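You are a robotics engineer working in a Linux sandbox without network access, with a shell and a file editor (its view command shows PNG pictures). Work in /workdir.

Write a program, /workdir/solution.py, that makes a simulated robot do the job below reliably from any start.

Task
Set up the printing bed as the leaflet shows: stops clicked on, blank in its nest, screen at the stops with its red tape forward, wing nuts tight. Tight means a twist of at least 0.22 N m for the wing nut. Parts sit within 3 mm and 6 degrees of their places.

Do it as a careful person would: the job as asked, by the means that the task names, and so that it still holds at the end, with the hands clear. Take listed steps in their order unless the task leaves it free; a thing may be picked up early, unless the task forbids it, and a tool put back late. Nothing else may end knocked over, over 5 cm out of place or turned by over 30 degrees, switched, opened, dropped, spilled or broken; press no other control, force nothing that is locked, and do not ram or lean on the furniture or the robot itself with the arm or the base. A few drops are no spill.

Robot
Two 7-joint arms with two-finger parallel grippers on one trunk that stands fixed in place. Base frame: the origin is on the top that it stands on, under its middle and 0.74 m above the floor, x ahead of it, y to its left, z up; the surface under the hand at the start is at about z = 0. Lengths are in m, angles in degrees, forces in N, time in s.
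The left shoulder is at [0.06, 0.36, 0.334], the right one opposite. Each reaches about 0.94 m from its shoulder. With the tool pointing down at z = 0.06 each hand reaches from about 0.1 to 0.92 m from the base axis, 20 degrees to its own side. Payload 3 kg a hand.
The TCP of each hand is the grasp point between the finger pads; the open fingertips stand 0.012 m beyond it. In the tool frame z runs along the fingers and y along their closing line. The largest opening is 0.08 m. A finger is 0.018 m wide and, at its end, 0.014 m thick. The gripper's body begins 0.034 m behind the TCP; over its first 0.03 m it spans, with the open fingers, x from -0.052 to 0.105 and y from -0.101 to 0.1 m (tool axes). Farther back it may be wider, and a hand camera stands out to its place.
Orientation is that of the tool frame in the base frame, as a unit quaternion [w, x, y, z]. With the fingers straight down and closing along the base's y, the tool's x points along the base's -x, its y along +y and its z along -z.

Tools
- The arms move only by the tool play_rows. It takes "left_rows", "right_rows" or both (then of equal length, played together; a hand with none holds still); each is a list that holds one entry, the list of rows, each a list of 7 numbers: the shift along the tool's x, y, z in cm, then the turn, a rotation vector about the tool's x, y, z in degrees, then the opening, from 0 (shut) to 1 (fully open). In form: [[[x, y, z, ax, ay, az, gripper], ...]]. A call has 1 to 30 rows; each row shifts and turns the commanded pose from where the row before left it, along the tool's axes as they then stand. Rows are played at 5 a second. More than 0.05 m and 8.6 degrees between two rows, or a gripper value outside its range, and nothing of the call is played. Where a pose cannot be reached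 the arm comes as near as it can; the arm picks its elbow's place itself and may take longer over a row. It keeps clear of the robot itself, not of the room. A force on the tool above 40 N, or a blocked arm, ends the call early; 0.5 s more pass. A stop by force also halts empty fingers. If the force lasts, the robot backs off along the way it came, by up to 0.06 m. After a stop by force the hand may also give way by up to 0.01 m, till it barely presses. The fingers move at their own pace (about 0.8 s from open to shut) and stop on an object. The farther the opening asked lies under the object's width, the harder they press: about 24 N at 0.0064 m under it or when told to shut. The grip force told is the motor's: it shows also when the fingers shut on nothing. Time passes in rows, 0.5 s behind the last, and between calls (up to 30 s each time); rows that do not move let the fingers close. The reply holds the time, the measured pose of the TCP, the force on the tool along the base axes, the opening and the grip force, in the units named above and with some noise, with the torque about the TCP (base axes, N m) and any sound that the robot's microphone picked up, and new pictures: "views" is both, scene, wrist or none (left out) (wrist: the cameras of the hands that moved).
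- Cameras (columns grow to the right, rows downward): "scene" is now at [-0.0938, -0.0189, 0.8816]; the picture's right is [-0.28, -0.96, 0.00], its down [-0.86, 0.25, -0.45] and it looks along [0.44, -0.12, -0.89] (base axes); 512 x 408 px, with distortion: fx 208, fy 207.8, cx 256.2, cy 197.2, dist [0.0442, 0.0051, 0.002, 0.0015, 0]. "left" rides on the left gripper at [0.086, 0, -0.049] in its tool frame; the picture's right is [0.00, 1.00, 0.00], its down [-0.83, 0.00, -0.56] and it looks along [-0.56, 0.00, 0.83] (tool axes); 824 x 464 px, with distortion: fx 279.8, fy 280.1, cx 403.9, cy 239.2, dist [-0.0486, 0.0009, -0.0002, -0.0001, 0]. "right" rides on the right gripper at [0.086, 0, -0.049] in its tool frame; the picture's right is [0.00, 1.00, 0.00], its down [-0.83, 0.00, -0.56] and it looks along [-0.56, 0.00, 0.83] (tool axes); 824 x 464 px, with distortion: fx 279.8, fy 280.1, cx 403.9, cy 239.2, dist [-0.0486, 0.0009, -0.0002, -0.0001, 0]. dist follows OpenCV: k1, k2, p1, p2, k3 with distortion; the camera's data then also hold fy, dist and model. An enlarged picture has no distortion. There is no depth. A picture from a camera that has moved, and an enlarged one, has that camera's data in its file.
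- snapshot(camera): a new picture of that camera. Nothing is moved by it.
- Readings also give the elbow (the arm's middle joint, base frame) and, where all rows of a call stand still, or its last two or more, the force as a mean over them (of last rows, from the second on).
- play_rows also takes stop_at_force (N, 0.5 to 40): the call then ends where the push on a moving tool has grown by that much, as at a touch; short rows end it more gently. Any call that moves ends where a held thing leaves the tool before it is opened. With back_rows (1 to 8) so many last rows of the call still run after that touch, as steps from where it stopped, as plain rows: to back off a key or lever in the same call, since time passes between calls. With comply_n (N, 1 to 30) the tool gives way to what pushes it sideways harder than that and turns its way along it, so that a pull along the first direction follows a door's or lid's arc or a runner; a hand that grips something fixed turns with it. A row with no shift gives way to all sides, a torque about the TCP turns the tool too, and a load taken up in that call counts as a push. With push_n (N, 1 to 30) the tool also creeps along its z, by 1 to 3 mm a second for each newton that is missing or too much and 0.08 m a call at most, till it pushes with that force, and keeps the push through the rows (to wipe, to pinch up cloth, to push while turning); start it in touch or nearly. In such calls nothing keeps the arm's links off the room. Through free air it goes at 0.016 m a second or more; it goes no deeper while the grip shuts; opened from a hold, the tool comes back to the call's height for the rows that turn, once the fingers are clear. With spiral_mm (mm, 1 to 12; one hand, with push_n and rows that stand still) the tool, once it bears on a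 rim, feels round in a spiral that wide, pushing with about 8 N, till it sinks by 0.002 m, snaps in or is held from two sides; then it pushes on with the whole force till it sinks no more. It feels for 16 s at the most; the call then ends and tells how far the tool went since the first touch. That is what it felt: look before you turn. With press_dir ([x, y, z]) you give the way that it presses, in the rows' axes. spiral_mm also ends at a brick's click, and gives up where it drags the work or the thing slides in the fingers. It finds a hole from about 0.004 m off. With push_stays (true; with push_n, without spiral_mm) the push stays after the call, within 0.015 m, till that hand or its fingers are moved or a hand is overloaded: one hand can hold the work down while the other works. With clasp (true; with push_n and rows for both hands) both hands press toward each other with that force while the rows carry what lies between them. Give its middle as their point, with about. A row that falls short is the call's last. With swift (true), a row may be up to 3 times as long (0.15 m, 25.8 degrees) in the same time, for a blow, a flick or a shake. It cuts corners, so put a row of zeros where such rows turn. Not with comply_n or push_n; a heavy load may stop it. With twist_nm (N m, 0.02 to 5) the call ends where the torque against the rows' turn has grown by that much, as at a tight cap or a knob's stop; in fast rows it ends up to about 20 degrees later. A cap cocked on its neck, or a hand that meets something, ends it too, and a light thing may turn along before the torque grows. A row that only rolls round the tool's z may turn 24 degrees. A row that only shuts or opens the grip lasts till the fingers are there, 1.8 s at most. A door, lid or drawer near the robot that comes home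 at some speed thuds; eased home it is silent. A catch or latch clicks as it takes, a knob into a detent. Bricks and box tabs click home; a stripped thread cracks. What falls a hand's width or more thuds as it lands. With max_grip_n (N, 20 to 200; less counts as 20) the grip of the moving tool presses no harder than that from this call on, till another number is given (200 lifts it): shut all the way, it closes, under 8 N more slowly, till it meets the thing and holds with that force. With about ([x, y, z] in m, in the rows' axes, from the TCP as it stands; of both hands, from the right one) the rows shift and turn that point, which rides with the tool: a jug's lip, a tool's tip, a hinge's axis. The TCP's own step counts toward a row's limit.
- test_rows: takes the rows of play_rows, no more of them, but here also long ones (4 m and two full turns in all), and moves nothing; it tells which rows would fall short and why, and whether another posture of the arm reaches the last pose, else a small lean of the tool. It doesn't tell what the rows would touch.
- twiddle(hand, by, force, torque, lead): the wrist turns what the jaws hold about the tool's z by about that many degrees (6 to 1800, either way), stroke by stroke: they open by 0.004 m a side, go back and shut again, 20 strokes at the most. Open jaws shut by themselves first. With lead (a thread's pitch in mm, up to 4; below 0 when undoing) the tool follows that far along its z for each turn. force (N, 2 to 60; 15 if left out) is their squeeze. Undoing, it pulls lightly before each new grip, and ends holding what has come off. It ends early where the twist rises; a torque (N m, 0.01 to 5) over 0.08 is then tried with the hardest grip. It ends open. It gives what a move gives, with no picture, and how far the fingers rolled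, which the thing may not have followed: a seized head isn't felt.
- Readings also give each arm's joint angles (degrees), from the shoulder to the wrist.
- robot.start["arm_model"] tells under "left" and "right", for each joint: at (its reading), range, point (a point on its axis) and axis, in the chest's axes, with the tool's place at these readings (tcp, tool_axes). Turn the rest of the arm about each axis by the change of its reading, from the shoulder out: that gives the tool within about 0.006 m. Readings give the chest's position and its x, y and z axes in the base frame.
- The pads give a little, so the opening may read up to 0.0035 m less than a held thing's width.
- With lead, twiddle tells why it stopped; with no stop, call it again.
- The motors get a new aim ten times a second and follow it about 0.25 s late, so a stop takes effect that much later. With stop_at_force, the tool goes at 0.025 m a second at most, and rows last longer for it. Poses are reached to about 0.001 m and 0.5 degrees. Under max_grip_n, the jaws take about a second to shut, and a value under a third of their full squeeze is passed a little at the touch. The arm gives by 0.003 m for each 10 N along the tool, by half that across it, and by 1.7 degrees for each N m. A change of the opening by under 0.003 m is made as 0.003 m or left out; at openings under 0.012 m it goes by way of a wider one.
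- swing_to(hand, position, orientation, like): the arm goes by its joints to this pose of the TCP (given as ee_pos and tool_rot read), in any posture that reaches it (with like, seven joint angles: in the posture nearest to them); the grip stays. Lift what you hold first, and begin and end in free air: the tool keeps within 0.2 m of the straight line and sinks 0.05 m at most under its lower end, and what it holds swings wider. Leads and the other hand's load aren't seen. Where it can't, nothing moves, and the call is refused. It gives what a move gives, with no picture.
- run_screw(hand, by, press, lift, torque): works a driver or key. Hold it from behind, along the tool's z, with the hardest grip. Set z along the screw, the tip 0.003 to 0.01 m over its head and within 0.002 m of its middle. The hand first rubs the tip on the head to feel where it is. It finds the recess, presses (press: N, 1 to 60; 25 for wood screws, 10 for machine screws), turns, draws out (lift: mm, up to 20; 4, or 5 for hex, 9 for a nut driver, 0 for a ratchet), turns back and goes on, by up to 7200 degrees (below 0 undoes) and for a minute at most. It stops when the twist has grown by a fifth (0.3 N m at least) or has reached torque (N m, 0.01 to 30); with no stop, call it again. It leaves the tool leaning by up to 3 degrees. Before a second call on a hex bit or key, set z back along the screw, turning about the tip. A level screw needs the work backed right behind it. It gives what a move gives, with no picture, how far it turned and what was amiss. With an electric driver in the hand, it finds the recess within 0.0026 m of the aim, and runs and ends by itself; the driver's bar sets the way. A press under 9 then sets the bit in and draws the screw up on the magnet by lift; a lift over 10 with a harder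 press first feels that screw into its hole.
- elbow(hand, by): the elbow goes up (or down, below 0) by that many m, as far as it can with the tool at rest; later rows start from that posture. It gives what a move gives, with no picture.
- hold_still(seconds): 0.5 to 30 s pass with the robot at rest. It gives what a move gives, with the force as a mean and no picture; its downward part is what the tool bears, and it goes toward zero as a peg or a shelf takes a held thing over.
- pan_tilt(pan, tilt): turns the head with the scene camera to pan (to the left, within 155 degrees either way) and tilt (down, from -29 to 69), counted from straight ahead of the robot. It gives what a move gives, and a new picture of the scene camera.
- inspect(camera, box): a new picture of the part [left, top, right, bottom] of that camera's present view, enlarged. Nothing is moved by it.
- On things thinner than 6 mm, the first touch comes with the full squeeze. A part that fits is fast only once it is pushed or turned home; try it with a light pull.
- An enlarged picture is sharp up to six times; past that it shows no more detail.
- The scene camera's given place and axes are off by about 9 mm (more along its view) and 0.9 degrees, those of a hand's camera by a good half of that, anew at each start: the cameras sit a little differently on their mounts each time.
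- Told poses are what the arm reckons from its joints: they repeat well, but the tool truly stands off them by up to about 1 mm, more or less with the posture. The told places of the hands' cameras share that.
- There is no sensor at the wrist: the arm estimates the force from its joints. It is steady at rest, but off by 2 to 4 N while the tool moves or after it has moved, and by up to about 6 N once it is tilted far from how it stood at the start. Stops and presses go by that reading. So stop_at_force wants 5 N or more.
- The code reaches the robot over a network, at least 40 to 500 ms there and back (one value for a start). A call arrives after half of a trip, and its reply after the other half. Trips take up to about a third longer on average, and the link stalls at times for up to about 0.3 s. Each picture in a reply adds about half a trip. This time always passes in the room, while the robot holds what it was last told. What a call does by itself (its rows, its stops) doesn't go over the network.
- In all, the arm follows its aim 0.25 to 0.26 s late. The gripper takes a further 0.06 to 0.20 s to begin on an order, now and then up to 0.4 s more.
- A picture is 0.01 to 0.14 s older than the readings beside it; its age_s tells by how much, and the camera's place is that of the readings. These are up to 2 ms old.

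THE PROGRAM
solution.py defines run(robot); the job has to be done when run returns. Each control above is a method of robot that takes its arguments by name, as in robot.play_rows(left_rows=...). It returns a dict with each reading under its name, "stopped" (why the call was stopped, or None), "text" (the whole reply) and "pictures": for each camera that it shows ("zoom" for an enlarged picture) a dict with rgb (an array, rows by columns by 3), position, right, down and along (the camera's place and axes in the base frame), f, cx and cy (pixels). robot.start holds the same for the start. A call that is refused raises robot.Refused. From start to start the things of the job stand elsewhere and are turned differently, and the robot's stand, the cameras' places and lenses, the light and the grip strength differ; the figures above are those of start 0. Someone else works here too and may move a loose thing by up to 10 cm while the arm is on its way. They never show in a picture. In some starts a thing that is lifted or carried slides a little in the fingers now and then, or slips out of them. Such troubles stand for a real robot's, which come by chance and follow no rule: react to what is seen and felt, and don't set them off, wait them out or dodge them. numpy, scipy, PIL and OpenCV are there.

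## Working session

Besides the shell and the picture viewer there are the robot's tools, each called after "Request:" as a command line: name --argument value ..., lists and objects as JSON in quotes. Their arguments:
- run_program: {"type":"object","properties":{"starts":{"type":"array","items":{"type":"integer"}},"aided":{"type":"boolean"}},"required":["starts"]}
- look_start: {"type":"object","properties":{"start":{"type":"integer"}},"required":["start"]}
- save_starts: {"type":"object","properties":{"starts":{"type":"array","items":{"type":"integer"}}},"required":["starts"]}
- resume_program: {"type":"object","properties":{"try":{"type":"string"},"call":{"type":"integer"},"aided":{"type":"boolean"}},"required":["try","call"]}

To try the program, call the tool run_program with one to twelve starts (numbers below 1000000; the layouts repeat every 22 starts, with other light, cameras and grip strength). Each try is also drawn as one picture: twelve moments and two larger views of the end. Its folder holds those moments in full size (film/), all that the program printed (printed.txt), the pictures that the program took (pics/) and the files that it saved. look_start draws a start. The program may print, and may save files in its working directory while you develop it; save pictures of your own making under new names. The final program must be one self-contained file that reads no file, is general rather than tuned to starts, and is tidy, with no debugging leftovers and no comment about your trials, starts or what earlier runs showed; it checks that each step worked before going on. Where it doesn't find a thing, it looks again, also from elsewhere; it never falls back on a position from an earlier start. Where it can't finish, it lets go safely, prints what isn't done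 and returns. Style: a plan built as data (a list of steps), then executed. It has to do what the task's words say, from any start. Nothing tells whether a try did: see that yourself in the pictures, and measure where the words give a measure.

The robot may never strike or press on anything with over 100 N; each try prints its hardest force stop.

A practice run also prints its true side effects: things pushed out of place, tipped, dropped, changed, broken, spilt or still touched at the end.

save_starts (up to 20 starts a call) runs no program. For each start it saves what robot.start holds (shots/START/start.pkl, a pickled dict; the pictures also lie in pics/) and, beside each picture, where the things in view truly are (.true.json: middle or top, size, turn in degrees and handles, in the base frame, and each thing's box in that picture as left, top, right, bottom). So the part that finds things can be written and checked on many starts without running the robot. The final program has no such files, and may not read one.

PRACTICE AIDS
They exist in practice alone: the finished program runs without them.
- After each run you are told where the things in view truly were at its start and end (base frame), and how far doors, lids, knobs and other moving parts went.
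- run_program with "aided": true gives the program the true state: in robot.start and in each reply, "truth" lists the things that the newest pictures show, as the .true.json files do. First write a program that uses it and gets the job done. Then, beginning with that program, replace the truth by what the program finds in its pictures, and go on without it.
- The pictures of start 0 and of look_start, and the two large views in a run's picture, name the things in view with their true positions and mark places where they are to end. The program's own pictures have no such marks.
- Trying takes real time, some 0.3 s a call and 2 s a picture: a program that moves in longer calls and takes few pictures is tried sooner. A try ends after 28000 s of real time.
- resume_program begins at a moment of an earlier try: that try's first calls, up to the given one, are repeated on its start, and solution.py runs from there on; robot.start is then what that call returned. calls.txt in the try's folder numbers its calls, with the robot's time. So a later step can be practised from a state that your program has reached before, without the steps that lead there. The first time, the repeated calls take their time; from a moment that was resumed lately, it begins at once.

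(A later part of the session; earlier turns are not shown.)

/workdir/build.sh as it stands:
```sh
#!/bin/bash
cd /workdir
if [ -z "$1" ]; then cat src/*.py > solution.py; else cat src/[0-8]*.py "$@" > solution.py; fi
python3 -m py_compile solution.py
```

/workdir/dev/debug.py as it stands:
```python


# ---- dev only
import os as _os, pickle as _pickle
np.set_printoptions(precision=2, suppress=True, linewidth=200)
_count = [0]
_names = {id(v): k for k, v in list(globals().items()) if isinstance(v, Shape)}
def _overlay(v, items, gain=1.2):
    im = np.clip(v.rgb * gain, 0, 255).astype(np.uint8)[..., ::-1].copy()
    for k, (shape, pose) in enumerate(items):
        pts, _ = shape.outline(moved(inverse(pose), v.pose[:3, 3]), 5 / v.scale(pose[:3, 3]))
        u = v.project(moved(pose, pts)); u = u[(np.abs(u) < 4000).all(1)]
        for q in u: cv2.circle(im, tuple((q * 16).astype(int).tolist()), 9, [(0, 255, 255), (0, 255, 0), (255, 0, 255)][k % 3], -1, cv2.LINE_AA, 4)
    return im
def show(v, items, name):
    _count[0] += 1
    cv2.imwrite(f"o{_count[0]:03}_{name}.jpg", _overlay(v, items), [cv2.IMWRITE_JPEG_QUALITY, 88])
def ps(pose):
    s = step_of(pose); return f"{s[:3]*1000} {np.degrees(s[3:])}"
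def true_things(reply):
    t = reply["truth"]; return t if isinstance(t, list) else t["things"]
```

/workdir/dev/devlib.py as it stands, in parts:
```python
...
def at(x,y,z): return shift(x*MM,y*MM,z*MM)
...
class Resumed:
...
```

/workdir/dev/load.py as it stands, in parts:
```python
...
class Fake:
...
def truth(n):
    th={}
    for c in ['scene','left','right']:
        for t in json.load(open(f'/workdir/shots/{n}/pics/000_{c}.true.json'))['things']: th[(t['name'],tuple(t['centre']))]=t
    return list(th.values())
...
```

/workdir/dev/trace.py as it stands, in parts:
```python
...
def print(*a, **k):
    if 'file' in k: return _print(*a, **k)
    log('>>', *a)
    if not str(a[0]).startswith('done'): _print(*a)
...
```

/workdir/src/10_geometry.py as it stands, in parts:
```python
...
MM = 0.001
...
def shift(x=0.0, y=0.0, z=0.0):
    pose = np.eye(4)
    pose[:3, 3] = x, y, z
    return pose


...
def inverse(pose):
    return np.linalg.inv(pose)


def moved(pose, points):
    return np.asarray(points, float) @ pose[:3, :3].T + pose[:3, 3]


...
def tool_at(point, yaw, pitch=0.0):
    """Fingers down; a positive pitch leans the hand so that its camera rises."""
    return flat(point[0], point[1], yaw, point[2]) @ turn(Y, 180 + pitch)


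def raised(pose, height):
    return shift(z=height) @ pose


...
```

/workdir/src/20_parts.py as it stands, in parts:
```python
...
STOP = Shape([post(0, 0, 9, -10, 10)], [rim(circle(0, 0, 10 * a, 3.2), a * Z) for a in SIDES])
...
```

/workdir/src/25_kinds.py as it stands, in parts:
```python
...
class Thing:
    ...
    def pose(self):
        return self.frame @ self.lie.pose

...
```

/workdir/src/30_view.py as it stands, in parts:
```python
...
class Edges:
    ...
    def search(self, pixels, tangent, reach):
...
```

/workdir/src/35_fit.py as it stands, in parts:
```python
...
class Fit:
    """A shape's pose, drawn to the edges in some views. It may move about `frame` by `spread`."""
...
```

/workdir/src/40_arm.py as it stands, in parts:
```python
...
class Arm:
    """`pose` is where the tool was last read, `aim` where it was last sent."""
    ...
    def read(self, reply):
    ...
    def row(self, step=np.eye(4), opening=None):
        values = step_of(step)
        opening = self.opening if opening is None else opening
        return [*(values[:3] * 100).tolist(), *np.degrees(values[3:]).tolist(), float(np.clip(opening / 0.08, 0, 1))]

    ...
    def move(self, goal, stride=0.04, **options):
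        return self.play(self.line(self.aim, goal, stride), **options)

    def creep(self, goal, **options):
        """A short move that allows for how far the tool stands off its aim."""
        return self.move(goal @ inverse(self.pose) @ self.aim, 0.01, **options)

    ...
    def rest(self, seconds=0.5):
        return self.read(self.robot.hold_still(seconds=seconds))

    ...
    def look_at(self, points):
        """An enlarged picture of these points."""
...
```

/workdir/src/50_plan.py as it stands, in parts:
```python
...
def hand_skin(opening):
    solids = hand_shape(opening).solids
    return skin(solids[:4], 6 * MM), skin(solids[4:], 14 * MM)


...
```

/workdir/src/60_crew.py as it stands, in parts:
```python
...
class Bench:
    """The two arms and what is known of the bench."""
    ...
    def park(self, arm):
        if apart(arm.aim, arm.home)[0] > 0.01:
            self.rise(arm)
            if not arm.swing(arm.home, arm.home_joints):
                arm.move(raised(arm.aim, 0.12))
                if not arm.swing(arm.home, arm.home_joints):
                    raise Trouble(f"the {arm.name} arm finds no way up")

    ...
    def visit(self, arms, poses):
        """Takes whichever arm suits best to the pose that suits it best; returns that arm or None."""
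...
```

```bash
cd /workdir && grep -l spiral dev/*.py runs/*/calls.txt 2>/dev/null; cat dev/devlib.py | head -80; cat > /tmp/near.py <<'E'
exec(open('/workdir/dev/load.py').read())
for n in range(22):
    T=truth(n); out=[]
    for t in T:
        c=np.array(t['centre'][:2])
        if t['name'] in('printing bed',): out.insert(0,f"bed({c[0]*1000:.0f},{c[1]*1000:.0f},{t['yaw']:.0f})")
        elif t['name'] in ('wing nut','register stop','clamp strap','sign blank','printing screen'):
            d=[np.linalg.norm(c-p) for p in ([0.06,0.36],[0.06,-0.36],[0,0])]
            if min(d)<0.2: out.append(f"{t['name'][-5:]}({c[0]*1000:.0f},{c[1]*1000:.0f},y{t['yaw']:.0f}) {'LRM'[np.argmin(d)]}{min(d)*1000:.0f}")
    print(n,len([t for t in T if t['name']=='wing nut']),*out)
E
python3 /tmp/near.py
```

```text
def lying(x,y,yaw): return flat(x,y,yaw,7.5*MM)@turn(Y,90)@shift(z=-10.5*MM)
def at(x,y,z): return shift(x*MM,y*MM,z*MM)
def say(tag,r,a): print(tag,'|',(r['stopped'] or '')[:90],'|',a.pose[:3,3]*1000,'F',a.force.round(1),'T',a.torque,'w',round(a.width*1000,2),[l for l in r['text'].split('\n') if not l.startswith(('left','right','chest','head','time','stop'))])
IN_HAND=np.array([.003,.0003,.003,.01,.1,0.01])
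class Dev:
    def __init__(s, robot):
        s.robot=robot; s.L,s.R=Arm(robot,'left'),Arm(robot,'right')
        s.T=true_things(robot.start)
        s.park={s.L:tool_at((0.38,0.36,0.62),0),s.R:tool_at((0.38,-0.36,0.62),0)}
        s.room=Room([]); s.on=[]
    def other(s,a): return s.R if a is s.L else s.L
    def go(s,a,path,room=None):
        o=s.other(a)
        if apart(o.pose,s.park[o])[0]>0.02:
            c,j=postures(o,a,s.room,np.array([[s.park[o]]])); o.swing(s.park[o],j[0,c[0].argmin()])
        c,j=postures(a,s.other(a),room or s.room,np.array([path])); k=c[0].argmin()
        ok=a.swing(path[0],j[0,k]); print('go',a.name,round(c[0,k],2),ok,np.degrees(a.joints).round()); return ok
    def best(s,a,poses):
        c,j=postures(a,s.other(a),s.room,np.array([[raised(p,0.13),p] for p in poses])); return c.min(1)
    def calib(s,a,bed):
        views=[]
        c=moved(bed,[0,0.012,0.03])
        for yaw,pitch in ((0,15),(-80,5),(160*(1 if a is s.R else -1),15),(80,5)):
            t=tool_at((0,0,0),yaw,pitch); cam=t@a.mount
            p=shift(*(c-cam[:3,2]*0.23-cam[:3,3]))@t
            if s.go(a,[p]):
                a.rest(); v=a.look(); a.mount=inverse(a.pose)@v.told; views.append(v)
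        bed,a.fix,q=calibrate(views,bed)
        print('calib',a.name,q,ps(bed),ps(a.fix)); s.bed=bed
        return bed
    def true_pose(s,t):
        if t['name']=='wing nut':
            return lying(*t['centre'][:2],t['yaw']-90) if t['tilt']>45 else flat(*t['centre'][:2],t['yaw']+90,t['foot_top_z'][0])
        return flat(*t['centre'][:2],t['yaw'],{'sign blank':0.0145}.get(t['name'],t['centre'][2]))
    def pick(s,a,name,shape,near,grasp,opening,lift=0.15):
        for k in range(3):
            g=near@grasp
            s.go(a,[raised(g,0.14),g]); a.opening=opening; a.move(raised(g,0.06))
            r=s.robot.snapshot(camera=a.name); v0=a.view(r['pictures'][a.name])
            t=min([t for t in true_things(r) if t['name']==name],key=lambda t:np.linalg.norm(np.array(t['centre'])-near[:3,3]))
            part=s.true_pose(t)
            if shape is STOP: part=shift(*part[:3,3])
            far=apart(part,near); near=part
            if far[0]<0.01 and far[1]<10: break
            print('moved',far); a.move(raised(g,0.14))
        v=a.look_at(moved(part,shape.corners*1.2)); f=Fit([v],shape,part); part=f.pose if shape is not STOP else shift(*f.pose[:3,3]); show(v,[(shape,part)],'pick'); print(name,round(f.quality,2),f.count,ps(inverse(near)@part))
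        g=part@grasp; a.move(raised(g,0.015)); a.creep(raised(g,0.007))
        say('down',a.creep(g,stop_at_force=12),a); held=inverse(a.pose)@part; say('grip',a.grip(0),a)
        say('up',a.move(raised(a.aim,lift)),a); say('rest',a.rest(),a)
        return held
    def line_up(s,a,shape,held,seat,gap,n=2):
        for k in range(n):
            v0=a.look(); v=a.look_at(np.vstack([moved(a.pose@held,shape.corners*1.2),moved(s.bed@seat,shape.corners)]))
            f=Fit([v],shape,v.tool@held,IN_HAND,(3,2,1.2,.6,.4),frame=v.tool); print('held',round(f.quality,2),f.count,ps(inverse(v.tool)@f.pose@inverse(held))); held=inverse(v.tool)@f.pose
            b=Fit([v0,v],BED,s.bed,np.array([.005,.005,.0005,0,0,.05]),(3,1.5,.8,.6),others=[(shape,f.pose)]+[(sh,s.bed@p) for sh,p in s.on]); 
            print('bed',round(b.quality,2),b.count,ps(inverse(s.bed)@b.pose))
            show(v,[(shape,f.pose),(BED,b.pose)],'held')
            target=b.pose@seat
            if shape is STOP: goal=shift(*(target[:3,3]-f.pose[:3,3]))@v.tool
            else: goal=target@inverse(held)
            print('err',ps(inverse(a.pose)@raised(goal,gap+0.004*(n-k))))
            a.creep(raised(goal,gap+0.004*(n-1-k)))
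        return held,goal,target
    def check(s,a,shape,target):
        a.move(raised(a.aim,0.05))
        v=a.look_at(moved(target,shape.corners*1.3)); f=Fit([v],shape,target,np.array([0.003,0.003,.001,0.01,0.01,0.1]),(3,2,1,.5),others=[(BED,s.bed)]); print('placed',round(f.quality,2),ps(inverse(target)@f.pose)); show(v,[(shape,f.pose)],'placed')
        a.move(raised(a.aim,0.1))
class Resumed:
    def __init__(s, robot, n=0):
        s.r=robot; st=_pickle.load(open(f'/workdir/shots/{n}/start.pkl','rb'))
        now=robot.hold_still(seconds=0.5)
        pics={c:robot.snapshot(camera=c)['pictures'][c] for c in ('left','right')}
        s.start={**st,**now,'pictures':{**st['pictures'],**pics},'truth':robot.snapshot(camera='scene').get('truth',[])}
    def __getattr__(s,k): return getattr(s.r,k)
def fixof(v): return nudge(np.r_[np.array(v[:3])*MM,np.radians(v[3:])])
0 2 bed(355,-130,-90) strap(163,-73,y-144) M179
1 1 bed(355,-130,-90)
2 2 bed(334,-82,10) g nut(183,-356,y-7) R123
3 2 bed(355,-130,-90) strap(132,-36,y149) M137
4 1 bed(361,-112,86) strap(101,59,y28) M117
5 2 bed(325,493,166)
6 1 bed(414,-137,-1) strap(170,93,y149) M194 g nut(153,-231,y146) R159
7 1 bed(428,-174,-75) g nut(222,-263,y-50) R189
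8 2 bed(308,-117,-169) strap(152,61,y-85) M164
9 2 bed(401,-149,173) g nut(184,-267,y120) R155 g nut(123,-252,y-106) R125
10 2 bed(382,-36,-171) strap(124,213,y-53) L160 g nut(98,-220,y18) R145
11 2 bed(305,-71,10) g nut(249,-369,y44) R189
12 1 bed(358,-115,-1) g nut(249,-397,y-10) R193
13 2 bed(332,-7,-170) blank(193,215,y-69) L197  stop(255,369,y149) L195 g nut(221,-292,y95) R175
14 2 bed(305,-80,-90) strap(245,302,y100) L194
15 1 bed(293,-158,-174)
16 2 bed(325,-21,-172) g nut(126,-126,y-30) M178
17 2 bed(343,-88,17) strap(127,146,y-34) M194 g nut(127,-175,y-89) R197 g nut(255,-324,y142) R198
18 2 bed(397,-93,-93) g nut(241,-380,y-49) R182
19 1 bed(341,-179,-1)
20 2 bed(390,-137,167) g nut(180,-212,y42) R191
21 2 bed(391,-39,-9)
```

```bash
cd /workdir && ls runs/020_start2/film; grep -E "test|REFUSED" runs/020_start[0-5]/trace.txt | cut -c1-330 | awk '!s[substr($0,50,200)]++' | head -20; cat dev/t_reach.py; cat dev/col.py
```

```text
00_0s.png
01_31s.png
02_56s.png
03_95s.png
04_118s.png
05_148s.png
06_183s.png
07_228s.png
08_284s.png
09_395s.png
10_486s.png
11_574s.png
runs/020_start2/trace.txt:[ 542.3 #507]   test left hand would fall short: row 2 (row 2: the arm would meet the robot's body; short by 0.037 m and 0.0 degrees; no clear posture reaches the last pose from here)
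runs/020_start4/trace.txt:[ 837.6 #660] REFUSED swing_to it found no way there; nothing moved
__name__='x'
exec(open('/workdir/dev/t_land.py').read())
Ss=surveys()
def hov(p): return [hover(raised(p,0.04),0.1),raised(p,0.04),p]
class B(Bench):
    pass
for n in range(22):
    T=truth(n); rb=Fake(n); b=B(rb)
    if n in Ss: arms,things,land,T=world(n,Ss[n])
    else: things=[true_thing(t) for t in T if t['name'] in KN]
    b.land=land; b.bed=[t for t in things if t.kind is BEDS][0].frame; b.loose=[t for t in things if t.kind is not BEDS]
    if n not in Ss: b.land=None
    out=[]; t0=time.time()
    for t in list(b.loose):
        if t.kind is NUTS: b.loose=[x for x in b.loose if x.kind is NUTS]
        res={}
        for a in b.arms:
            G=t.lie.grasps; c,j=b.rate(a,[hov(t.frame@g.tool) for g in G],[g.gape for g in G],t)
            for g,ci in zip(G,c):
                key=g.use
                if ci+g.cost<res.get(key,(np.inf,))[0]: res[key]=(ci+g.cost,a.name[0])
        main=res.get('fit',res.get('right',(np.inf,'')))
        if main[0]>4.5 or t.kind is NUTS: out.append(f"{t.kind.name[:5]}{np.round(t.frame[:2,3],2)} {main[0]:.1f}{main[1]}/{res.get('shunt',(np.inf,''))[0]:.1f}{res.get('shunt',(np.inf,''))[1]}")
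    print(n,round(time.time()-t0),*out,sep='  ')
exec(open('/workdir/dev/load.py').read())
rows={}
for n,S in surveys().items():
    T=things_of(S)
    for name,pic,pose,_ in (S[0],S[2]):
        v=View(pic); L=np.log(v.rgb+8); ab=np.stack([L[...,0]-L[...,1],L[...,2]-L[...,1],L[...,1]],-1)
        warm=ab[20:300][(ab[20:300,:,0]-ab[20:300,:,1])>np.median(ab[20:300,:,0]-ab[20:300,:,1])*0.7]
        ref=np.median(warm,0)
        def at(key,P):
            uv=v.project(np.array([P]))
            if v.inside(uv,20)[0] and uv[0,1]<320:
                c=np.log(v.colours(uv)[0]+8); rows.setdefault(key,[]).append(np.array([c[0]-c[1],c[2]-c[1],c[1]])-ref)
        rows.setdefault('ref',[]).append(ref)
        for t in T:
            p=flat(*t['centre'][:2],t['yaw'])
            k=t['name']
            if k=='printing bed':
                for q in ((0,-12,21),(110,-50,21),(0,-80,21)): at('bed',moved(p,np.array(q)*MM))
                at('rail',moved(p,np.array((0,78,47))*MM))
            if k=='sign blank': at('blank',moved(p,[0,0,0.017]))
            if k=='printing screen':
                at('blue',moved(p,[0,0.028,0.001]));at('tape',moved(p,[0,-0.056,0.02]));at('frame',moved(p,[0.086,0,0.02]))
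            if k=='clamp strap': at('strap',moved(p,[0,-0.015,0.01]))
            if k=='register stop': at('stopside',moved(p,[0,0,0.008])); at('stoptop',moved(p,[0.006,0,0.02]))
            if k=='wing nut': at('nut',moved(p,[0,0,0.012]))
            if k=='printing leaflet': at('leaf',moved(p,[0,-0.088,0.012]))
        for P in [(0.15,y,0) for y in (-0.7,-0.6,-0.15,0.2)]+[(0.35,0.45,0),(0.4,-0.68,0)]: at('bench',P)
        if n in (0,1,3,4,6,7,9): at('wall',(0.3,0.55,0.05))
for k,r in rows.items():
    r=np.array(r); g=-(r[:,0]+r[:,1])/2; w=(r[:,0]-r[:,1])/2
    print(f'{k:9}',len(r),'a',np.percentile(r[:,0],[2,50,98]).round(2),'b',np.percentile(r[:,1],[2,50,98]).round(2),'L',np.percentile(r[:,2],[2,50,98]).round(2),'green',np.percentile(g,[2,50,98]).round(2),'warm',np.percentile(w,[2,50,98]).round(2))
```

View /workdir/runs/020_start2/film.png

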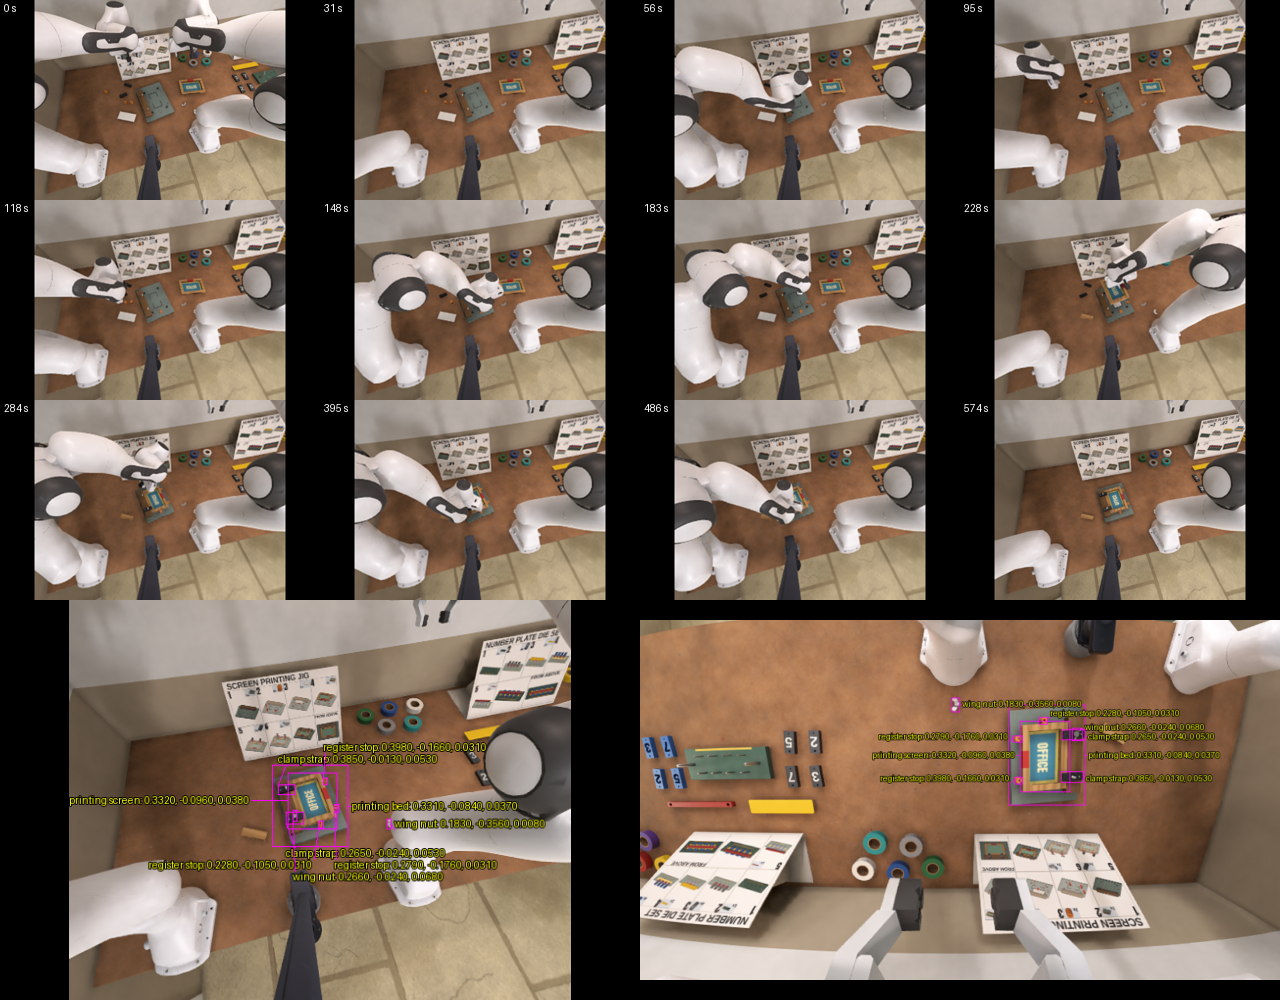

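```bash
cd /workdir && cat > dev/x6.py <<'E'

import pickle, re
def run(robot):
    b = Bench(robot); rng = np.random.default_rng(0); out = []
    for a in b.arms: b.park(a)
    L, R = b.arms
    cases = [(L, (0.06, -0.36), (-10, 100)), (R, (0.06, -0.36), (-10, 100)), (L, (0, 0), (-70, 50)), (R, (0, 0), (-70, 50))]
    for arm, centre, span in cases:
        centre = np.array(centre)
        for yaw0 in (0, 90, 180, 270):
            mid = np.radians(np.mean(span))
            p0 = tool_at((*(centre + 0.4 * np.array([np.cos(mid), np.sin(mid)])), 0.36), yaw0)
            if b.visit([arm], [p0]) is None:
                print('no visit', arm.name, centre, yaw0); continue
            for k in range(22):
                az = rng.uniform(*span); d = np.array([np.cos(np.radians(az)), np.sin(np.radians(az))])
                yaw = yaw0 + rng.uniform(-45, 45); pitch = rng.choice([-28, 0, 0, 25, 45])
                A = tool_at((*(centre + 0.32 * d), 0.2), yaw, pitch); B = raised(A, -0.184); C = shift(*(-0.3 * d)) @ B
                rows = [arm.row(inverse(p) @ q, 0.056) for p, q in zip([arm.aim, A, B], [A, B, C])]
                t = robot.test_rows(**{f"{arm.name}_rows": [rows]})["text"]
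                out.append((arm.name, centre, az, yaw, pitch, C, d, t, arm.joints.copy()))
                if k < 1: print(arm.name, centre, round(az), round(yaw), pitch, t[:300])
    pickle.dump(out, open('probe.pkl', 'wb'))
E
./build.sh dev/x6.py
```

```text
(no output)
```

Request:
run_program --starts '[2]'

```text
start 2: the program ran to its end; ended at 108 s after 389 calls; force stops 0; side effects: none; picture: runs/021_start2/film.png
truly, at the start (base frame, m): printing bed middle [0.334, -0.082, 0.037], turned 10.0 degrees; sign blank middle [0.257, 0.128, 0.015], turned -115.0 degrees; printing screen middle [0.394, -0.406, 0.01], turned 83.0 degrees; clamp strap middle [0.44, 0.137, 0.005], turned 17.0 degrees; clamp strap middle [0.526, 0.092, 0.005], turned -33.0 degrees; register stop middle [0.364, 0.082, 0.01], turned -88.0 degrees; register stop middle [0.373, 0.125, 0.01], turned -72.0 degrees; register stop middle [0.5, 0.262, 0.01], turned 144.0 degrees; wing nut middle [0.258, -0.298, 0.008], turned 109.0 degrees; wing nut middle [0.183, -0.356, 0.008], turned -7.0 degrees; printing leaflet middle [0.679, -0.08, 0.133], turned -90.0 degrees; reflective tape roll middle [0.62, -0.5, 0.013], turned -180.0 degrees; reflective tape roll middle [0.7, -0.43, 0.013], turned -180.0 degrees
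truly, at the end (base frame, m): printing bed middle [0.334, -0.082, 0.037], turned 10.0 degrees; sign blank middle [0.257, 0.128, 0.015], turned -115.0 degrees; printing screen middle [0.394, -0.406, 0.01], turned 83.0 degrees; clamp strap middle [0.44, 0.137, 0.005], turned 17.0 degrees; clamp strap middle [0.526, 0.092, 0.005], turned -33.0 degrees; register stop middle [0.364, 0.082, 0.01], turned -88.0 degrees; register stop middle [0.373, 0.125, 0.01], turned -72.0 degrees; register stop middle [0.5, 0.262, 0.01], turned 144.0 degrees; wing nut middle [0.258, -0.298, 0.008], turned 109.0 degrees; wing nut middle [0.183, -0.356, 0.008], turned -7.0 degrees; printing leaflet middle [0.679, -0.08, 0.133], turned -90.0 degrees
ose from here)
left [ 0.06 -0.36] 24 249 0 left hand would fall short: row 3 (row 3: the arm would meet the robot's body; short by 0.15 m and 0.0 degrees; no clear posture reaches the last pose from here)
right [ 0.06 -0.36] 91 -34 0 right hand would fall short: row 1, 2, 3 (row 1: the arm would meet the robot's body; short by 0.027 m and 3.0 degrees; no clear posture reaches the last pose from here)
right [ 0.06 -0.36] 98 121 -28 right hand would fall short: row 1, 2, 3 (row 1: joint 4 at its end (1 is at the shoulder); short by 0.063 m and 7.0 degrees; no clear posture reaches the last pose from here)
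right [ 0.06 -0.36] 94 153 0 right hand would fall short: row 2, 3 (row 2: the arm would meet the robot's body; short by 0.134 m and 0.0 degrees; no clear posture reaches the last pose from here)
right [ 0.06 -0.36] 80 260 -28 right hand would fall short: row 2, 3 (row 2: the arm would meet the robot's body; short by 0.057 m and 0.0 degrees; no clear posture reaches the last pose from here)
left [0 0] 13 -27 0 left hand would fall short: row 3 (row 3: the arm would meet the robot's body; short by 0.066 m and 0.0 degrees; no clear posture reaches the last pose from here)
left [0 0] -24 96 0 left hand would fall short: row 3 (row 3: the arm would meet the robot's body; short by 0.106 m and 0.0 degrees; no clear posture reaches the last pose from here)
left [0 0] -16 172 0 left hand would fall short: row 3 (row 3: the arm would meet the robot's body; short by 0.066 m and 0.0 degrees; no clear posture reaches the last pose from here)
left [0 0] 0 235 45 left hand would fall short: row 3 (row 3: the arm would meet the robot's body; short by 0.144 m and 0.0 degrees; no clear posture reaches the last pose from here)
right [0 0] 46 -39 0 right hand would fall short: row 2, 3 (row 2: the arm would meet the robot's body; short by 0.078 m and 0.0 degrees; no clear posture reaches the last pose from here)
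right [0 0] 16 127 0 right hand would fall short: row 3 (row 3: the arm would meet the robot's body; short by 0.106 m and 0.0 degrees; no clear posture reaches the last pose from here)
right [0 0] -35 189 -28 right hand would fall short: row 3 (row 3: the arm would meet the robot's body; short by 0.059 m and 0.0 degrees; no clear posture reaches the last pose from here)
right [0 0] -45 237 0 right hand would fall short: row 1, 2, 3 (row 1: joint 2, 4 at its end (1 is at the shoulder); short by 0.027 m and 3.0 degrees; no clear posture reaches the last pose from here)
```

```bash
cd /workdir && cat > dev/t_probe.py <<'E'
exec(open('/workdir/dev/load.py').read())
import re
D=pickle.load(open('/workdir/runs/021_start2/probe.pkl','rb'))
rb=Fake(2); b=Bench(rb)
rows=[]
for name,centre,az,yaw,pitch,C,d,t,j in D:
    m=re.search(r'short: row 3 \(row 3: ([^;]*); short by ([\d.]+) m and ([\d.]+)',t)
    if not m or 'body' not in m[1] or float(m[3])>1: continue
    P=shift(*(d*float(m[2])))@C
    # distance of hand skin from the axis
    f,body=hand_skin(0.056); pts=moved(P,np.vstack([f,body])); r=np.linalg.norm(pts[:,:2]-centre,axis=1); k=r.argmin()
    loc=moved(inverse(P),pts[k])*1000
    rows.append((name,tuple(centre),pitch,round((yaw-az)%360),round(az),round(np.linalg.norm(P[:2,3]-centre)*1000),round(r[k]*1000),round(pts[k,2]*1000),loc.round().astype(int).tolist()))
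for r in sorted(rows): 
    if r[0]=='left' or r[1][0]==0.06: print(*r)
print(len(rows))
E
python3 dev/t_probe.py
```

```text
left (np.int64(0), np.int64(0)) -28 16 15 174 36 56 [113, 16, -105]
left (np.int64(0), np.int64(0)) -28 20 6 167 41 56 [113, 16, -105]
left (np.int64(0), np.int64(0)) -28 38 -9 220 102 100 [28, 104, -110]
left (np.int64(0), np.int64(0)) -28 110 27 114 38 55 [-20, 101, -34]
left (np.int64(0), np.int64(0)) -28 131 -34 89 51 10 [-9, 42, 12]
left (np.int64(0), np.int64(0)) -28 201 0 62 33 81 [-52, -22, -46]
left (np.int64(0), np.int64(0)) -28 203 -25 63 34 81 [-52, -22, -46]
left (np.int64(0), np.int64(0)) -28 251 -38 115 37 55 [-20, -101, -34]
left (np.int64(0), np.int64(0)) -28 283 10 157 49 94 [-6, -104, -85]
left (np.int64(0), np.int64(0)) -28 291 -32 169 54 94 [17, -104, -98]
left (np.int64(0), np.int64(0)) -28 295 -48 170 51 89 [28, -104, -98]
left (np.int64(0), np.int64(0)) -28 296 -35 157 37 89 [28, -104, -98]
left (np.int64(0), np.int64(0)) -28 300 -19 153 29 100 [28, -104, -110]
left (np.int64(0), np.int64(0)) -28 354 11 181 31 56 [113, -16, -105]
left (np.int64(0), np.int64(0)) 0 3 5 142 29 121 [113, 5, -105]
left (np.int64(0), np.int64(0)) 0 6 -44 143 29 121 [113, 16, -105]
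left (np.int64(0), np.int64(0)) 0 6 3 143 29 121 [113, 16, -105]
left (np.int64(0), np.int64(0)) 0 8 -39 158 44 121 [113, 16, -105]
left (np.int64(0), np.int64(0)) 0 11 -29 142 29 121 [113, 16, -105]
left (np.int64(0), np.int64(0)) 0 15 -35 145 34 121 [113, 16, -105]
left (np.int64(0), np.int64(0)) 0 40 -27 83 36 126 [28, 49, -110]
left (np.int64(0), np.int64(0)) 0 73 16 131 24 126 [28, 104, -110]
left (np.int64(0), np.int64(0)) 0 79 21 136 29 126 [28, 104, -110]
left (np.int64(0), np.int64(0)) 0 109 1 139 32 89 [-28, 104, -72]
left (np.int64(0), np.int64(0)) 0 120 -24 126 35 126 [-28, 104, -110]
left (np.int64(0), np.int64(0)) 0 130 -46 102 38 101 [-28, 76, -85]
left (np.int64(0), np.int64(0)) 0 175 11 86 34 101 [-52, 11, -85]
left (np.int64(0), np.int64(0)) 0 182 -27 86 34 101 [-52, 0, -85]
left (np.int64(0), np.int64(0)) 0 185 10 86 34 101 [-52, -11, -85]
left (np.int64(0), np.int64(0)) 0 188 -16 86 33 101 [-52, -11, -85]
left (np.int64(0), np.int64(0)) 0 195 37 167 111 101 [-52, -22, -85]
left (np.int64(0), np.int64(0)) 0 211 -12 84 29 101 [-52, -22, -85]
left (np.int64(0), np.int64(0)) 0 214 -24 82 29 101 [-52, -22, -85]
left (np.int64(0), np.int64(0)) 0 236 -42 106 32 101 [-28, -90, -85]
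left (np.int64(0), np.int64(0)) 0 253 10 130 23 76 [-28, -104, -60]
left (np.int64(0), np.int64(0)) 0 294 2 119 21 126 [28, -104, -110]
left (np.int64(0), np.int64(0)) 0 313 -25 93 36 126 [28, -62, -110]
left (np.int64(0), np.int64(0)) 0 319 13 86 38 126 [28, -62, -110]
left (np.int64(0), np.int64(0)) 0 329 3 89 29 121 [75, -16, -105]
left (np.int64(0), np.int64(0)) 0 336 -43 112 29 121 [100, -16, -105]
left (np.int64(0), np.int64(0)) 0 347 -37 139 28 121 [113, -16, -105]
left (np.int64(0), np.int64(0)) 25 33 -26 66 20 122 [93, 16, -73]
left (np.int64(0), np.int64(0)) 25 34 -27 67 21 159 [113, 16, -105]
left (np.int64(0), np.int64(0)) 25 71 -10 119 36 55 [20, 101, -34]
left (np.int64(0), np.int64(0)) 25 128 -2 143 18 104 [-28, 104, -110]
left (np.int64(0), np.int64(0)) 25 188 9 129 45 71 [-52, -22, -85]
left (np.int64(0), np.int64(0)) 25 210 5 119 31 104 [-28, -62, -110]
left (np.int64(0), np.int64(0)) 25 282 37 131 36 55 [20, -101, -34]
left (np.int64(0), np.int64(0)) 25 328 31 65 19 122 [93, -16, -73]
left (np.int64(0), np.int64(0)) 45 6 23 50 10 126 [106, 5, -50]
left (np.int64(0), np.int64(0)) 45 42 -2 73 36 126 [106, 16, -50]
left (np.int64(0), np.int64(0)) 45 89 2 159 59 54 [20, 101, -34]
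left (np.int64(0), np.int64(0)) 45 98 -39 155 50 78 [28, 104, -60]
left (np.int64(0), np.int64(0)) 45 140 -19 173 35 74 [-28, 104, -110]
left (np.int64(0), np.int64(0)) 45 218 -15 187 51 74 [-28, -104, -110]
left (np.int64(0), np.int64(0)) 45 235 0 164 31 74 [-28, -104, -110]
left (np.int64(0), np.int64(0)) 45 255 18 161 51 96 [28, -104, -85]
left (np.int64(0), np.int64(0)) 45 278 -11 134 43 54 [20, -101, -34]
left (np.int64(0), np.int64(0)) 45 279 -19 134 43 54 [20, -101, -34]
left (np.int64(0), np.int64(0)) 45 320 -16 72 34 126 [106, -16, -50]
left (np.int64(0), np.int64(0)) 45 352 11 48 8 126 [106, -5, -50]
left (np.float64(0.06), np.float64(-0.36)) -28 23 9 288 151 56 [113, 16, -105]
left (np.float64(0.06), np.float64(-0.36)) -28 36 49 222 107 100 [28, 104, -110]
left (np.float64(0.06), np.float64(-0.36)) -28 48 85 224 96 100 [28, 104, -110]
left (np.float64(0.06), np.float64(-0.36)) -28 55 85 220 91 100 [28, 104, -110]
left (np.float64(0.06), np.float64(-0.36)) -28 58 83 217 89 100 [28, 104, -110]
left (np.float64(0.06), np.float64(-0.36)) -28 98 62 201 100 82 [-28, 104, -60]
left (np.float64(0.06), np.float64(-0.36)) -28 138 51 136 99 55 [-20, 88, -34]
left (np.float64(0.06), np.float64(-0.36)) -28 247 45 182 96 55 [-20, -101, -34]
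left (np.float64(0.06), np.float64(-0.36)) -28 255 56 193 98 55 [-20, -101, -34]
left (np.float64(0.06), np.float64(-0.36)) -28 293 69 318 195 100 [28, -104, -110]
left (np.float64(0.06), np.float64(-0.36)) -28 333 -7 209 87 56 [113, -16, -105]
left (np.float64(0.06), np.float64(-0.36)) 0 64 37 198 94 126 [28, 104, -110]
left (np.float64(0.06), np.float64(-0.36)) 0 69 59 203 96 101 [28, 104, -85]
left (np.float64(0.06), np.float64(-0.36)) 0 142 32 167 103 101 [-28, 104, -85]
left (np.float64(0.06), np.float64(-0.36)) 0 172 46 157 104 101 [-52, 22, -85]
left (np.float64(0.06), np.float64(-0.36)) 0 173 53 158 105 101 [-52, 22, -85]
left (np.float64(0.06), np.float64(-0.36)) 0 206 79 158 102 101 [-52, -22, -85]
left (np.float64(0.06), np.float64(-0.36)) 0 217 25 153 95 126 [-28, -90, -110]
left (np.float64(0.06), np.float64(-0.36)) 0 225 24 170 93 126 [-28, -104, -110]
left (np.float64(0.06), np.float64(-0.36)) 0 236 80 312 213 126 [-28, -104, -110]
left (np.float64(0.06), np.float64(-0.36)) 0 270 33 207 103 126 [6, -104, -110]
left (np.float64(0.06), np.float64(-0.36)) 0 279 60 206 99 126 [28, -104, -110]
left (np.float64(0.06), np.float64(-0.36)) 0 294 10 195 90 126 [28, -104, -110]
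left (np.float64(0.06), np.float64(-0.36)) 0 314 0 167 89 126 [28, -104, -110]
left (np.float64(0.06), np.float64(-0.36)) 0 323 27 182 99 121 [113, -16, -105]
left (np.float64(0.06), np.float64(-0.36)) 0 330 23 195 99 121 [113, -16, -105]
left (np.float64(0.06), np.float64(-0.36)) 25 31 -1 162 92 121 [113, 16, -63]
left (np.float64(0.06), np.float64(-0.36)) 25 130 54 221 96 104 [-28, 104, -110]
left (np.float64(0.06), np.float64(-0.36)) 25 153 67 209 114 104 [-28, 90, -110]
left (np.float64(0.06), np.float64(-0.36)) 25 260 77 212 105 107 [6, -104, -98]
left (np.float64(0.06), np.float64(-0.36)) 25 287 28 190 95 82 [28, -104, -60]
left (np.float64(0.06), np.float64(-0.36)) 25 291 53 186 96 55 [20, -101, -34]
left (np.float64(0.06), np.float64(-0.36)) 25 309 61 156 97 55 [20, -101, -34]
left (np.float64(0.06), np.float64(-0.36)) 25 335 24 170 96 121 [113, -16, -63]
left (np.float64(0.06), np.float64(-0.36)) 25 349 50 175 98 121 [113, -16, -63]
left (np.float64(0.06), np.float64(-0.36)) 45 13 32 139 97 126 [106, 16, -50]
left (np.float64(0.06), np.float64(-0.36)) 45 80 58 190 96 54 [20, 101, -34]
left (np.float64(0.06), np.float64(-0.36)) 45 106 52 212 99 114 [28, 104, -110]
left (np.float64(0.06), np.float64(-0.36)) 45 109 52 214 98 47 [-28, 104, -72]
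left (np.float64(0.06), np.float64(-0.36)) 45 146 28 242 108 74 [-28, 104, -110]
left (np.float64(0.06), np.float64(-0.36)) 45 166 6 285 179 74 [-28, 76, -110]
left (np.float64(0.06), np.float64(-0.36)) 45 284 66 186 97 54 [20, -101, -34]
left (np.float64(0.06), np.float64(-0.36)) 45 308 65 142 98 54 [20, -101, -34]
right (np.float64(0.06), np.float64(-0.36)) -28 224 37 165 118 55 [-20, -101, -34]
right (np.float64(0.06), np.float64(-0.36)) -28 264 -9 256 154 82 [-28, -104, -60]
right (np.float64(0.06), np.float64(-0.36)) -28 280 35 209 102 121 [-17, -104, -110]
right (np.float64(0.06), np.float64(-0.36)) -28 280 64 207 100 94 [-6, -104, -85]
right (np.float64(0.06), np.float64(-0.36)) -28 318 68 245 122 100 [28, -104, -110]
right (np.float64(0.06), np.float64(-0.36)) -28 320 72 240 118 100 [28, -104, -110]
right (np.float64(0.06), np.float64(-0.36)) -28 321 67 244 124 100 [28, -104, -110]
right (np.float64(0.06), np.float64(-0.36)) 0 12 81 213 99 121 [113, 16, -105]
right (np.float64(0.06), np.float64(-0.36)) 0 19 33 209 99 121 [113, 16, -105]
right (np.float64(0.06), np.float64(-0.36)) 0 46 37 172 94 126 [28, 104, -110]
right (np.float64(0.06), np.float64(-0.36)) 0 73 70 203 95 126 [28, 104, -110]
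right (np.float64(0.06), np.float64(-0.36)) 0 81 67 206 99 126 [28, 104, -110]
right (np.float64(0.06), np.float64(-0.36)) 0 121 72 193 94 126 [-28, 104, -110]
right (np.float64(0.06), np.float64(-0.36)) 0 123 18 185 89 76 [-28, 104, -60]
right (np.float64(0.06), np.float64(-0.36)) 0 126 47 184 92 126 [-28, 104, -110]
right (np.float64(0.06), np.float64(-0.36)) 0 157 -7 155 99 101 [-52, 22, -85]
right (np.float64(0.06), np.float64(-0.36)) 0 158 -6 156 100 101 [-52, 22, -85]
right (np.float64(0.06), np.float64(-0.36)) 0 171 14 157 103 101 [-52, 22, -85]
right (np.float64(0.06), np.float64(-0.36)) 0 175 24 157 104 101 [-52, 11, -85]
right (np.float64(0.06), np.float64(-0.36)) 0 191 33 169 114 101 [-52, -22, -85]
right (np.float64(0.06), np.float64(-0.36)) 0 195 -8 244 188 101 [-52, -22, -85]
right (np.float64(0.06), np.float64(-0.36)) 0 197 48 212 156 101 [-52, -22, -85]
right (np.float64(0.06), np.float64(-0.36)) 0 206 81 243 187 101 [-52, -22, -85]
right (np.float64(0.06), np.float64(-0.36)) 0 208 -9 159 103 101 [-52, -22, -85]
right (np.float64(0.06), np.float64(-0.36)) 0 318 56 176 103 126 [28, -104, -110]
right (np.float64(0.06), np.float64(-0.36)) 0 328 36 192 99 121 [113, -16, -105]
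right (np.float64(0.06), np.float64(-0.36)) 25 1 53 177 101 121 [113, 5, -63]
right (np.float64(0.06), np.float64(-0.36)) 25 37 52 170 105 121 [113, 16, -63]
right (np.float64(0.06), np.float64(-0.36)) 25 60 38 173 97 55 [20, 101, -34]
right (np.float64(0.06), np.float64(-0.36)) 25 71 9 190 97 82 [28, 104, -60]
right (np.float64(0.06), np.float64(-0.36)) 25 129 61 212 86 104 [-28, 104, -110]
right (np.float64(0.06), np.float64(-0.36)) 25 266 78 206 102 89 [17, -104, -72]
right (np.float64(0.06), np.float64(-0.36)) 25 279 54 201 100 82 [28, -104, -60]
right (np.float64(0.06), np.float64(-0.36)) 25 288 68 192 99 82 [28, -104, -60]
right (np.float64(0.06), np.float64(-0.36)) 25 333 15 170 97 121 [113, -16, -63]
right (np.float64(0.06), np.float64(-0.36)) 45 0 44 139 100 126 [106, 5, -50]
right (np.float64(0.06), np.float64(-0.36)) 45 33 -3 135 93 126 [106, 16, -50]
right (np.float64(0.06), np.float64(-0.36)) 45 35 26 138 97 126 [106, 16, -50]
right (np.float64(0.06), np.float64(-0.36)) 45 54 65 142 95 54 [20, 101, -34]
right (np.float64(0.06), np.float64(-0.36)) 45 80 42 193 99 54 [20, 101, -34]
right (np.float64(0.06), np.float64(-0.36)) 45 108 -1 218 103 106 [17, 104, -110]
right (np.float64(0.06), np.float64(-0.36)) 45 283 76 189 98 54 [20, -101, -34]
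right (np.float64(0.06), np.float64(-0.36)) 45 345 43 141 99 126 [106, -16, -50]
right (np.float64(0.06), np.float64(-0.36)) 45 357 36 139 99 126 [106, -5, -50]
204
```

```bash
cd /workdir && sed -n 66,82p runs/020_start4/calls.txt; grep -n "#6[0-9]\]\|#7[0-9]\]\|#8[0-9]\]" runs/020_start4/trace.txt | cut -c1-250; cat dev/x5.py
```

```text
66 114.3 s swing_to
67 114.6 s test_rows
68 115.8 s hold_still
69 116.0 s inspect
70 116.5 s snapshot
71 118.3 s play_rows
72 118.7 s inspect
73 119.1 s snapshot
74 120.5 s play_rows
75 121.4 s play_rows
76 122.7 s play_rows
77 123.6 s play_rows
78 124.8 s play_rows
79 125.7 s play_rows
80 125.9 s inspect
81 126.4 s snapshot
82 127.8 s play_rows
51:[ 105.1 #60]   located stop/0(455.1,107.4,0.0 y-0.0) q0.83 [('r stop', [343, 65, 10], 165, 0), ('r stop', [455, 108, 10], 148, 0), ('r stop', [349, 105, 10], -38, 0)]
52:[ 109.9 #63]   shut 17.2 (454.5,107.2,19.6 y-120.0 p0) F [1.4 0.8 1.3]
53:[ 111.7 #65]   held q0.89 w17.2 [ 0.4  -0.73  0.52] [ 0.3   0.04 -0.  ] tilt -0.1
54:[ 111.7 #65] PLACE side stop
55:[ 114.3 #66]  swing left True (366.6,-218.2,159.0 y176.9 p-0) [  53   30   10  103   -6   46 -117] off plan 2.0
56:[ 115.8 #69]   held q0.95 w17.2 [-0.1  -0.03  0.03] [-0.12 -0.03 -0.03] tilt -0.1
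57:[ 115.8 #70]   bed q0.74 n857 (371.8,-114.1,-0.0 y86.9) [-0.41  0.95 -0.01] [0. 0. 0.]
58:[ 118.3 #72]   held q0.91 w17.2 [-0.02 -0.01 -0.01] [ 0.01 -0.13 -0.02] tilt -0.2
59:[ 118.3 #73]   bed q0.70 n1404 (372.2,-113.7,-0.3 y86.9) [ 0.35 -0.37 -0.29] [ 0.  0. -0.]
60:[ 122.7 #76]   stopped play_rows stopped in row 2 (left hand): the force on the tool changed by as much as was asked; the commanded pose now lies on the row's line
61:[ 124.8 #78]   stopped play_rows stopped in row 2 (left hand): the force on the tool changed by as much as was asked; the commanded pose now lies on the row's line
62:[ 124.8 #78]   lower False [ 0.05  0.01 13.33] [ 0.03  0.03 -0.21] F [0.  0.3 2.8]
63:[ 125.7 #80]   held q0.93 w17.2 [ 0.04  0.01 -0.1 ] [ 0.06 -0.4   0.  ] tilt -0.6
64:[ 125.7 #81]   bed q0.70 n1410 (372.1,-113.5,-0.4 y86.9) [ 0.21  0.07 -0.42] [ 0.    0.   -0.03]
65:[ 130.0 #84]   stopped play_rows stopped in row 2 (left hand): the force on the tool changed by as much as was asked; the commanded pose now lies on the row's line
66:[ 132.1 #86]   stopped play_rows stopped in row 2 (left hand): the force on the tool changed by as much as was asked; the commanded pose now lies on the row's line
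67:[ 132.1 #86]   lower False [-0.07  0.58 13.17] [ 0.06 -0.04  0.04] F [ 0.7  0.3 -0.6]
68:[ 133.1 #88]   held q0.92 w17.2 [ 0.05  0.02 -0.18] [ 0.11 -0.71 -0.01] tilt -1.3
69:[ 133.1 #89]   bed q0.69 n1412 (371.9,-113.5,-0.2 y86.9) [ 0.04  0.2  -0.16] [0.   0.   0.02]
def run(robot):
    robot=Resumed(robot); d=Dev(robot); L,R=d.L,d.R
    R.fix=fixof([-1.67,-0.09,-2.76,-0.14,0.24,0.06]); a=R; a.opening=0
    def state():
        r=robot.snapshot(camera='right'); T=true_things(r); return [(t['centre'],t['yaw']) for t in T if t['name'] in('printing bed',) or t['name']=='wing nut' and t['centre'][2]>0.03]
    def tq(n=4):
        T=[]
        for k in range(n): a.read(robot.hold_still(seconds=0.5)); T.append(a.torque)
        return np.mean(T,0)[2].round(2)
    a.grip(0.05); a.play([a.row(turn(Z,-20))]*10); a.rest(); print(state(),np.degrees(a.joints),yaw_of(a.pose))
    nut=flat(0.415,-0.191,62+90,0.058)
    v=a.look_at(moved(nut,NUT.corners*1.5)); f=Fit([v],NUT,nut,np.array([.003,.003,.001,0,0,.2])); print(f.quality,ps(f.pose)); nut=f.pose; show(v,[(NUT,nut)],'n')
    g=min([nut@tool_at((0,0,0.019),y) for y in (90,-90)],key=lambda g:apart(g,a.pose)[1]); print(yaw_of(g),yaw_of(a.pose))
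    a.move(g); a.creep(g); a.creep(g)
    print('open',tq(),np.degrees(a.joints)); a.grip(0); print('shut',tq(),a.width,state()); y0=yaw_of(a.pose)
    for k in range(20):
        r=a.play([a.row(turn(Z,7))]); h=[l for l in r['text'].split('\n') if 'heard' in l]; print(7*k+7,round((y0-yaw_of(a.pose))%360,1),tq(),a.force.round(1),a.width,state(),h)
```

```bash
cd /workdir && cat > dev/x7.py <<'E'

def run(robot):
    robot=Resumed(robot,4); a=Arm(robot,'left'); a.opening=0
    def state():
        r=robot.snapshot(camera='left'); T=true_things(r); return [(np.round(np.array(t['centre'])*1000).tolist(),t['yaw'],t.get('tilt')) for t in T if t['name'] in('printing bed',) or t['name']=='register stop' and t['centre'][2]>0.02]
    held=inverse(tool_at((0,0,0.0195),0))@at(0,0,10)
    def see():
        nonlocal held
        v=a.look_at(moved(a.pose@held,STOP.corners*1.4)); f=Fit([v],STOP,v.tool@held,np.array([.003,.0003,.003,.02,.1,.02]),(3,2,1.2,.6,.4),frame=v.tool); d=inverse(v.tool)@f.pose@inverse(held); held=inverse(v.tool)@f.pose
        print('  held',round(f.quality,2),ps(d))
    see(); p0=a.pose; print(state(), p0[:3,3]*1000)
    # own probing at a wrong place
    a.creep(p0@at(1.5,0,0))
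    for k in range(6):
        r=a.move(raised(a.aim,-1.5*MM)); print('step',((inverse(p0)@a.pose)[:3,3]*1000).round(2),'lag',round((a.pose-a.aim)[2,3]*1000,2),a.force.round(1))
    a.move(raised(a.aim,7*MM)); see(); print(state())
    for off in [(1.3,1.3),(-2,0)]:
        a.creep(p0@at(*off,2))
        t0=a.rest()['time_s']
        r=a.read(robot.play_rows(left_rows=[[a.row()]*2],push_n=8,spiral_mm=3,views='none'))
        print(r['time_s']-t0,r['stopped'],[l for l in r['text'].split('\n') if not l.startswith(('left','right','chest','head','time','stop'))])
        print(((inverse(p0)@a.pose)[:3,3]*1000).round(2),a.force); see(); print(state())
        a.aim=a.pose
        r=a.move(raised(a.pose,p0[2,3]-a.pose[2,3]),0.002); print('out',a.force); see(); print(state())
E
./build.sh dev/debug.py dev/devlib.py dev/x7.py
```

```text
(no output)
```

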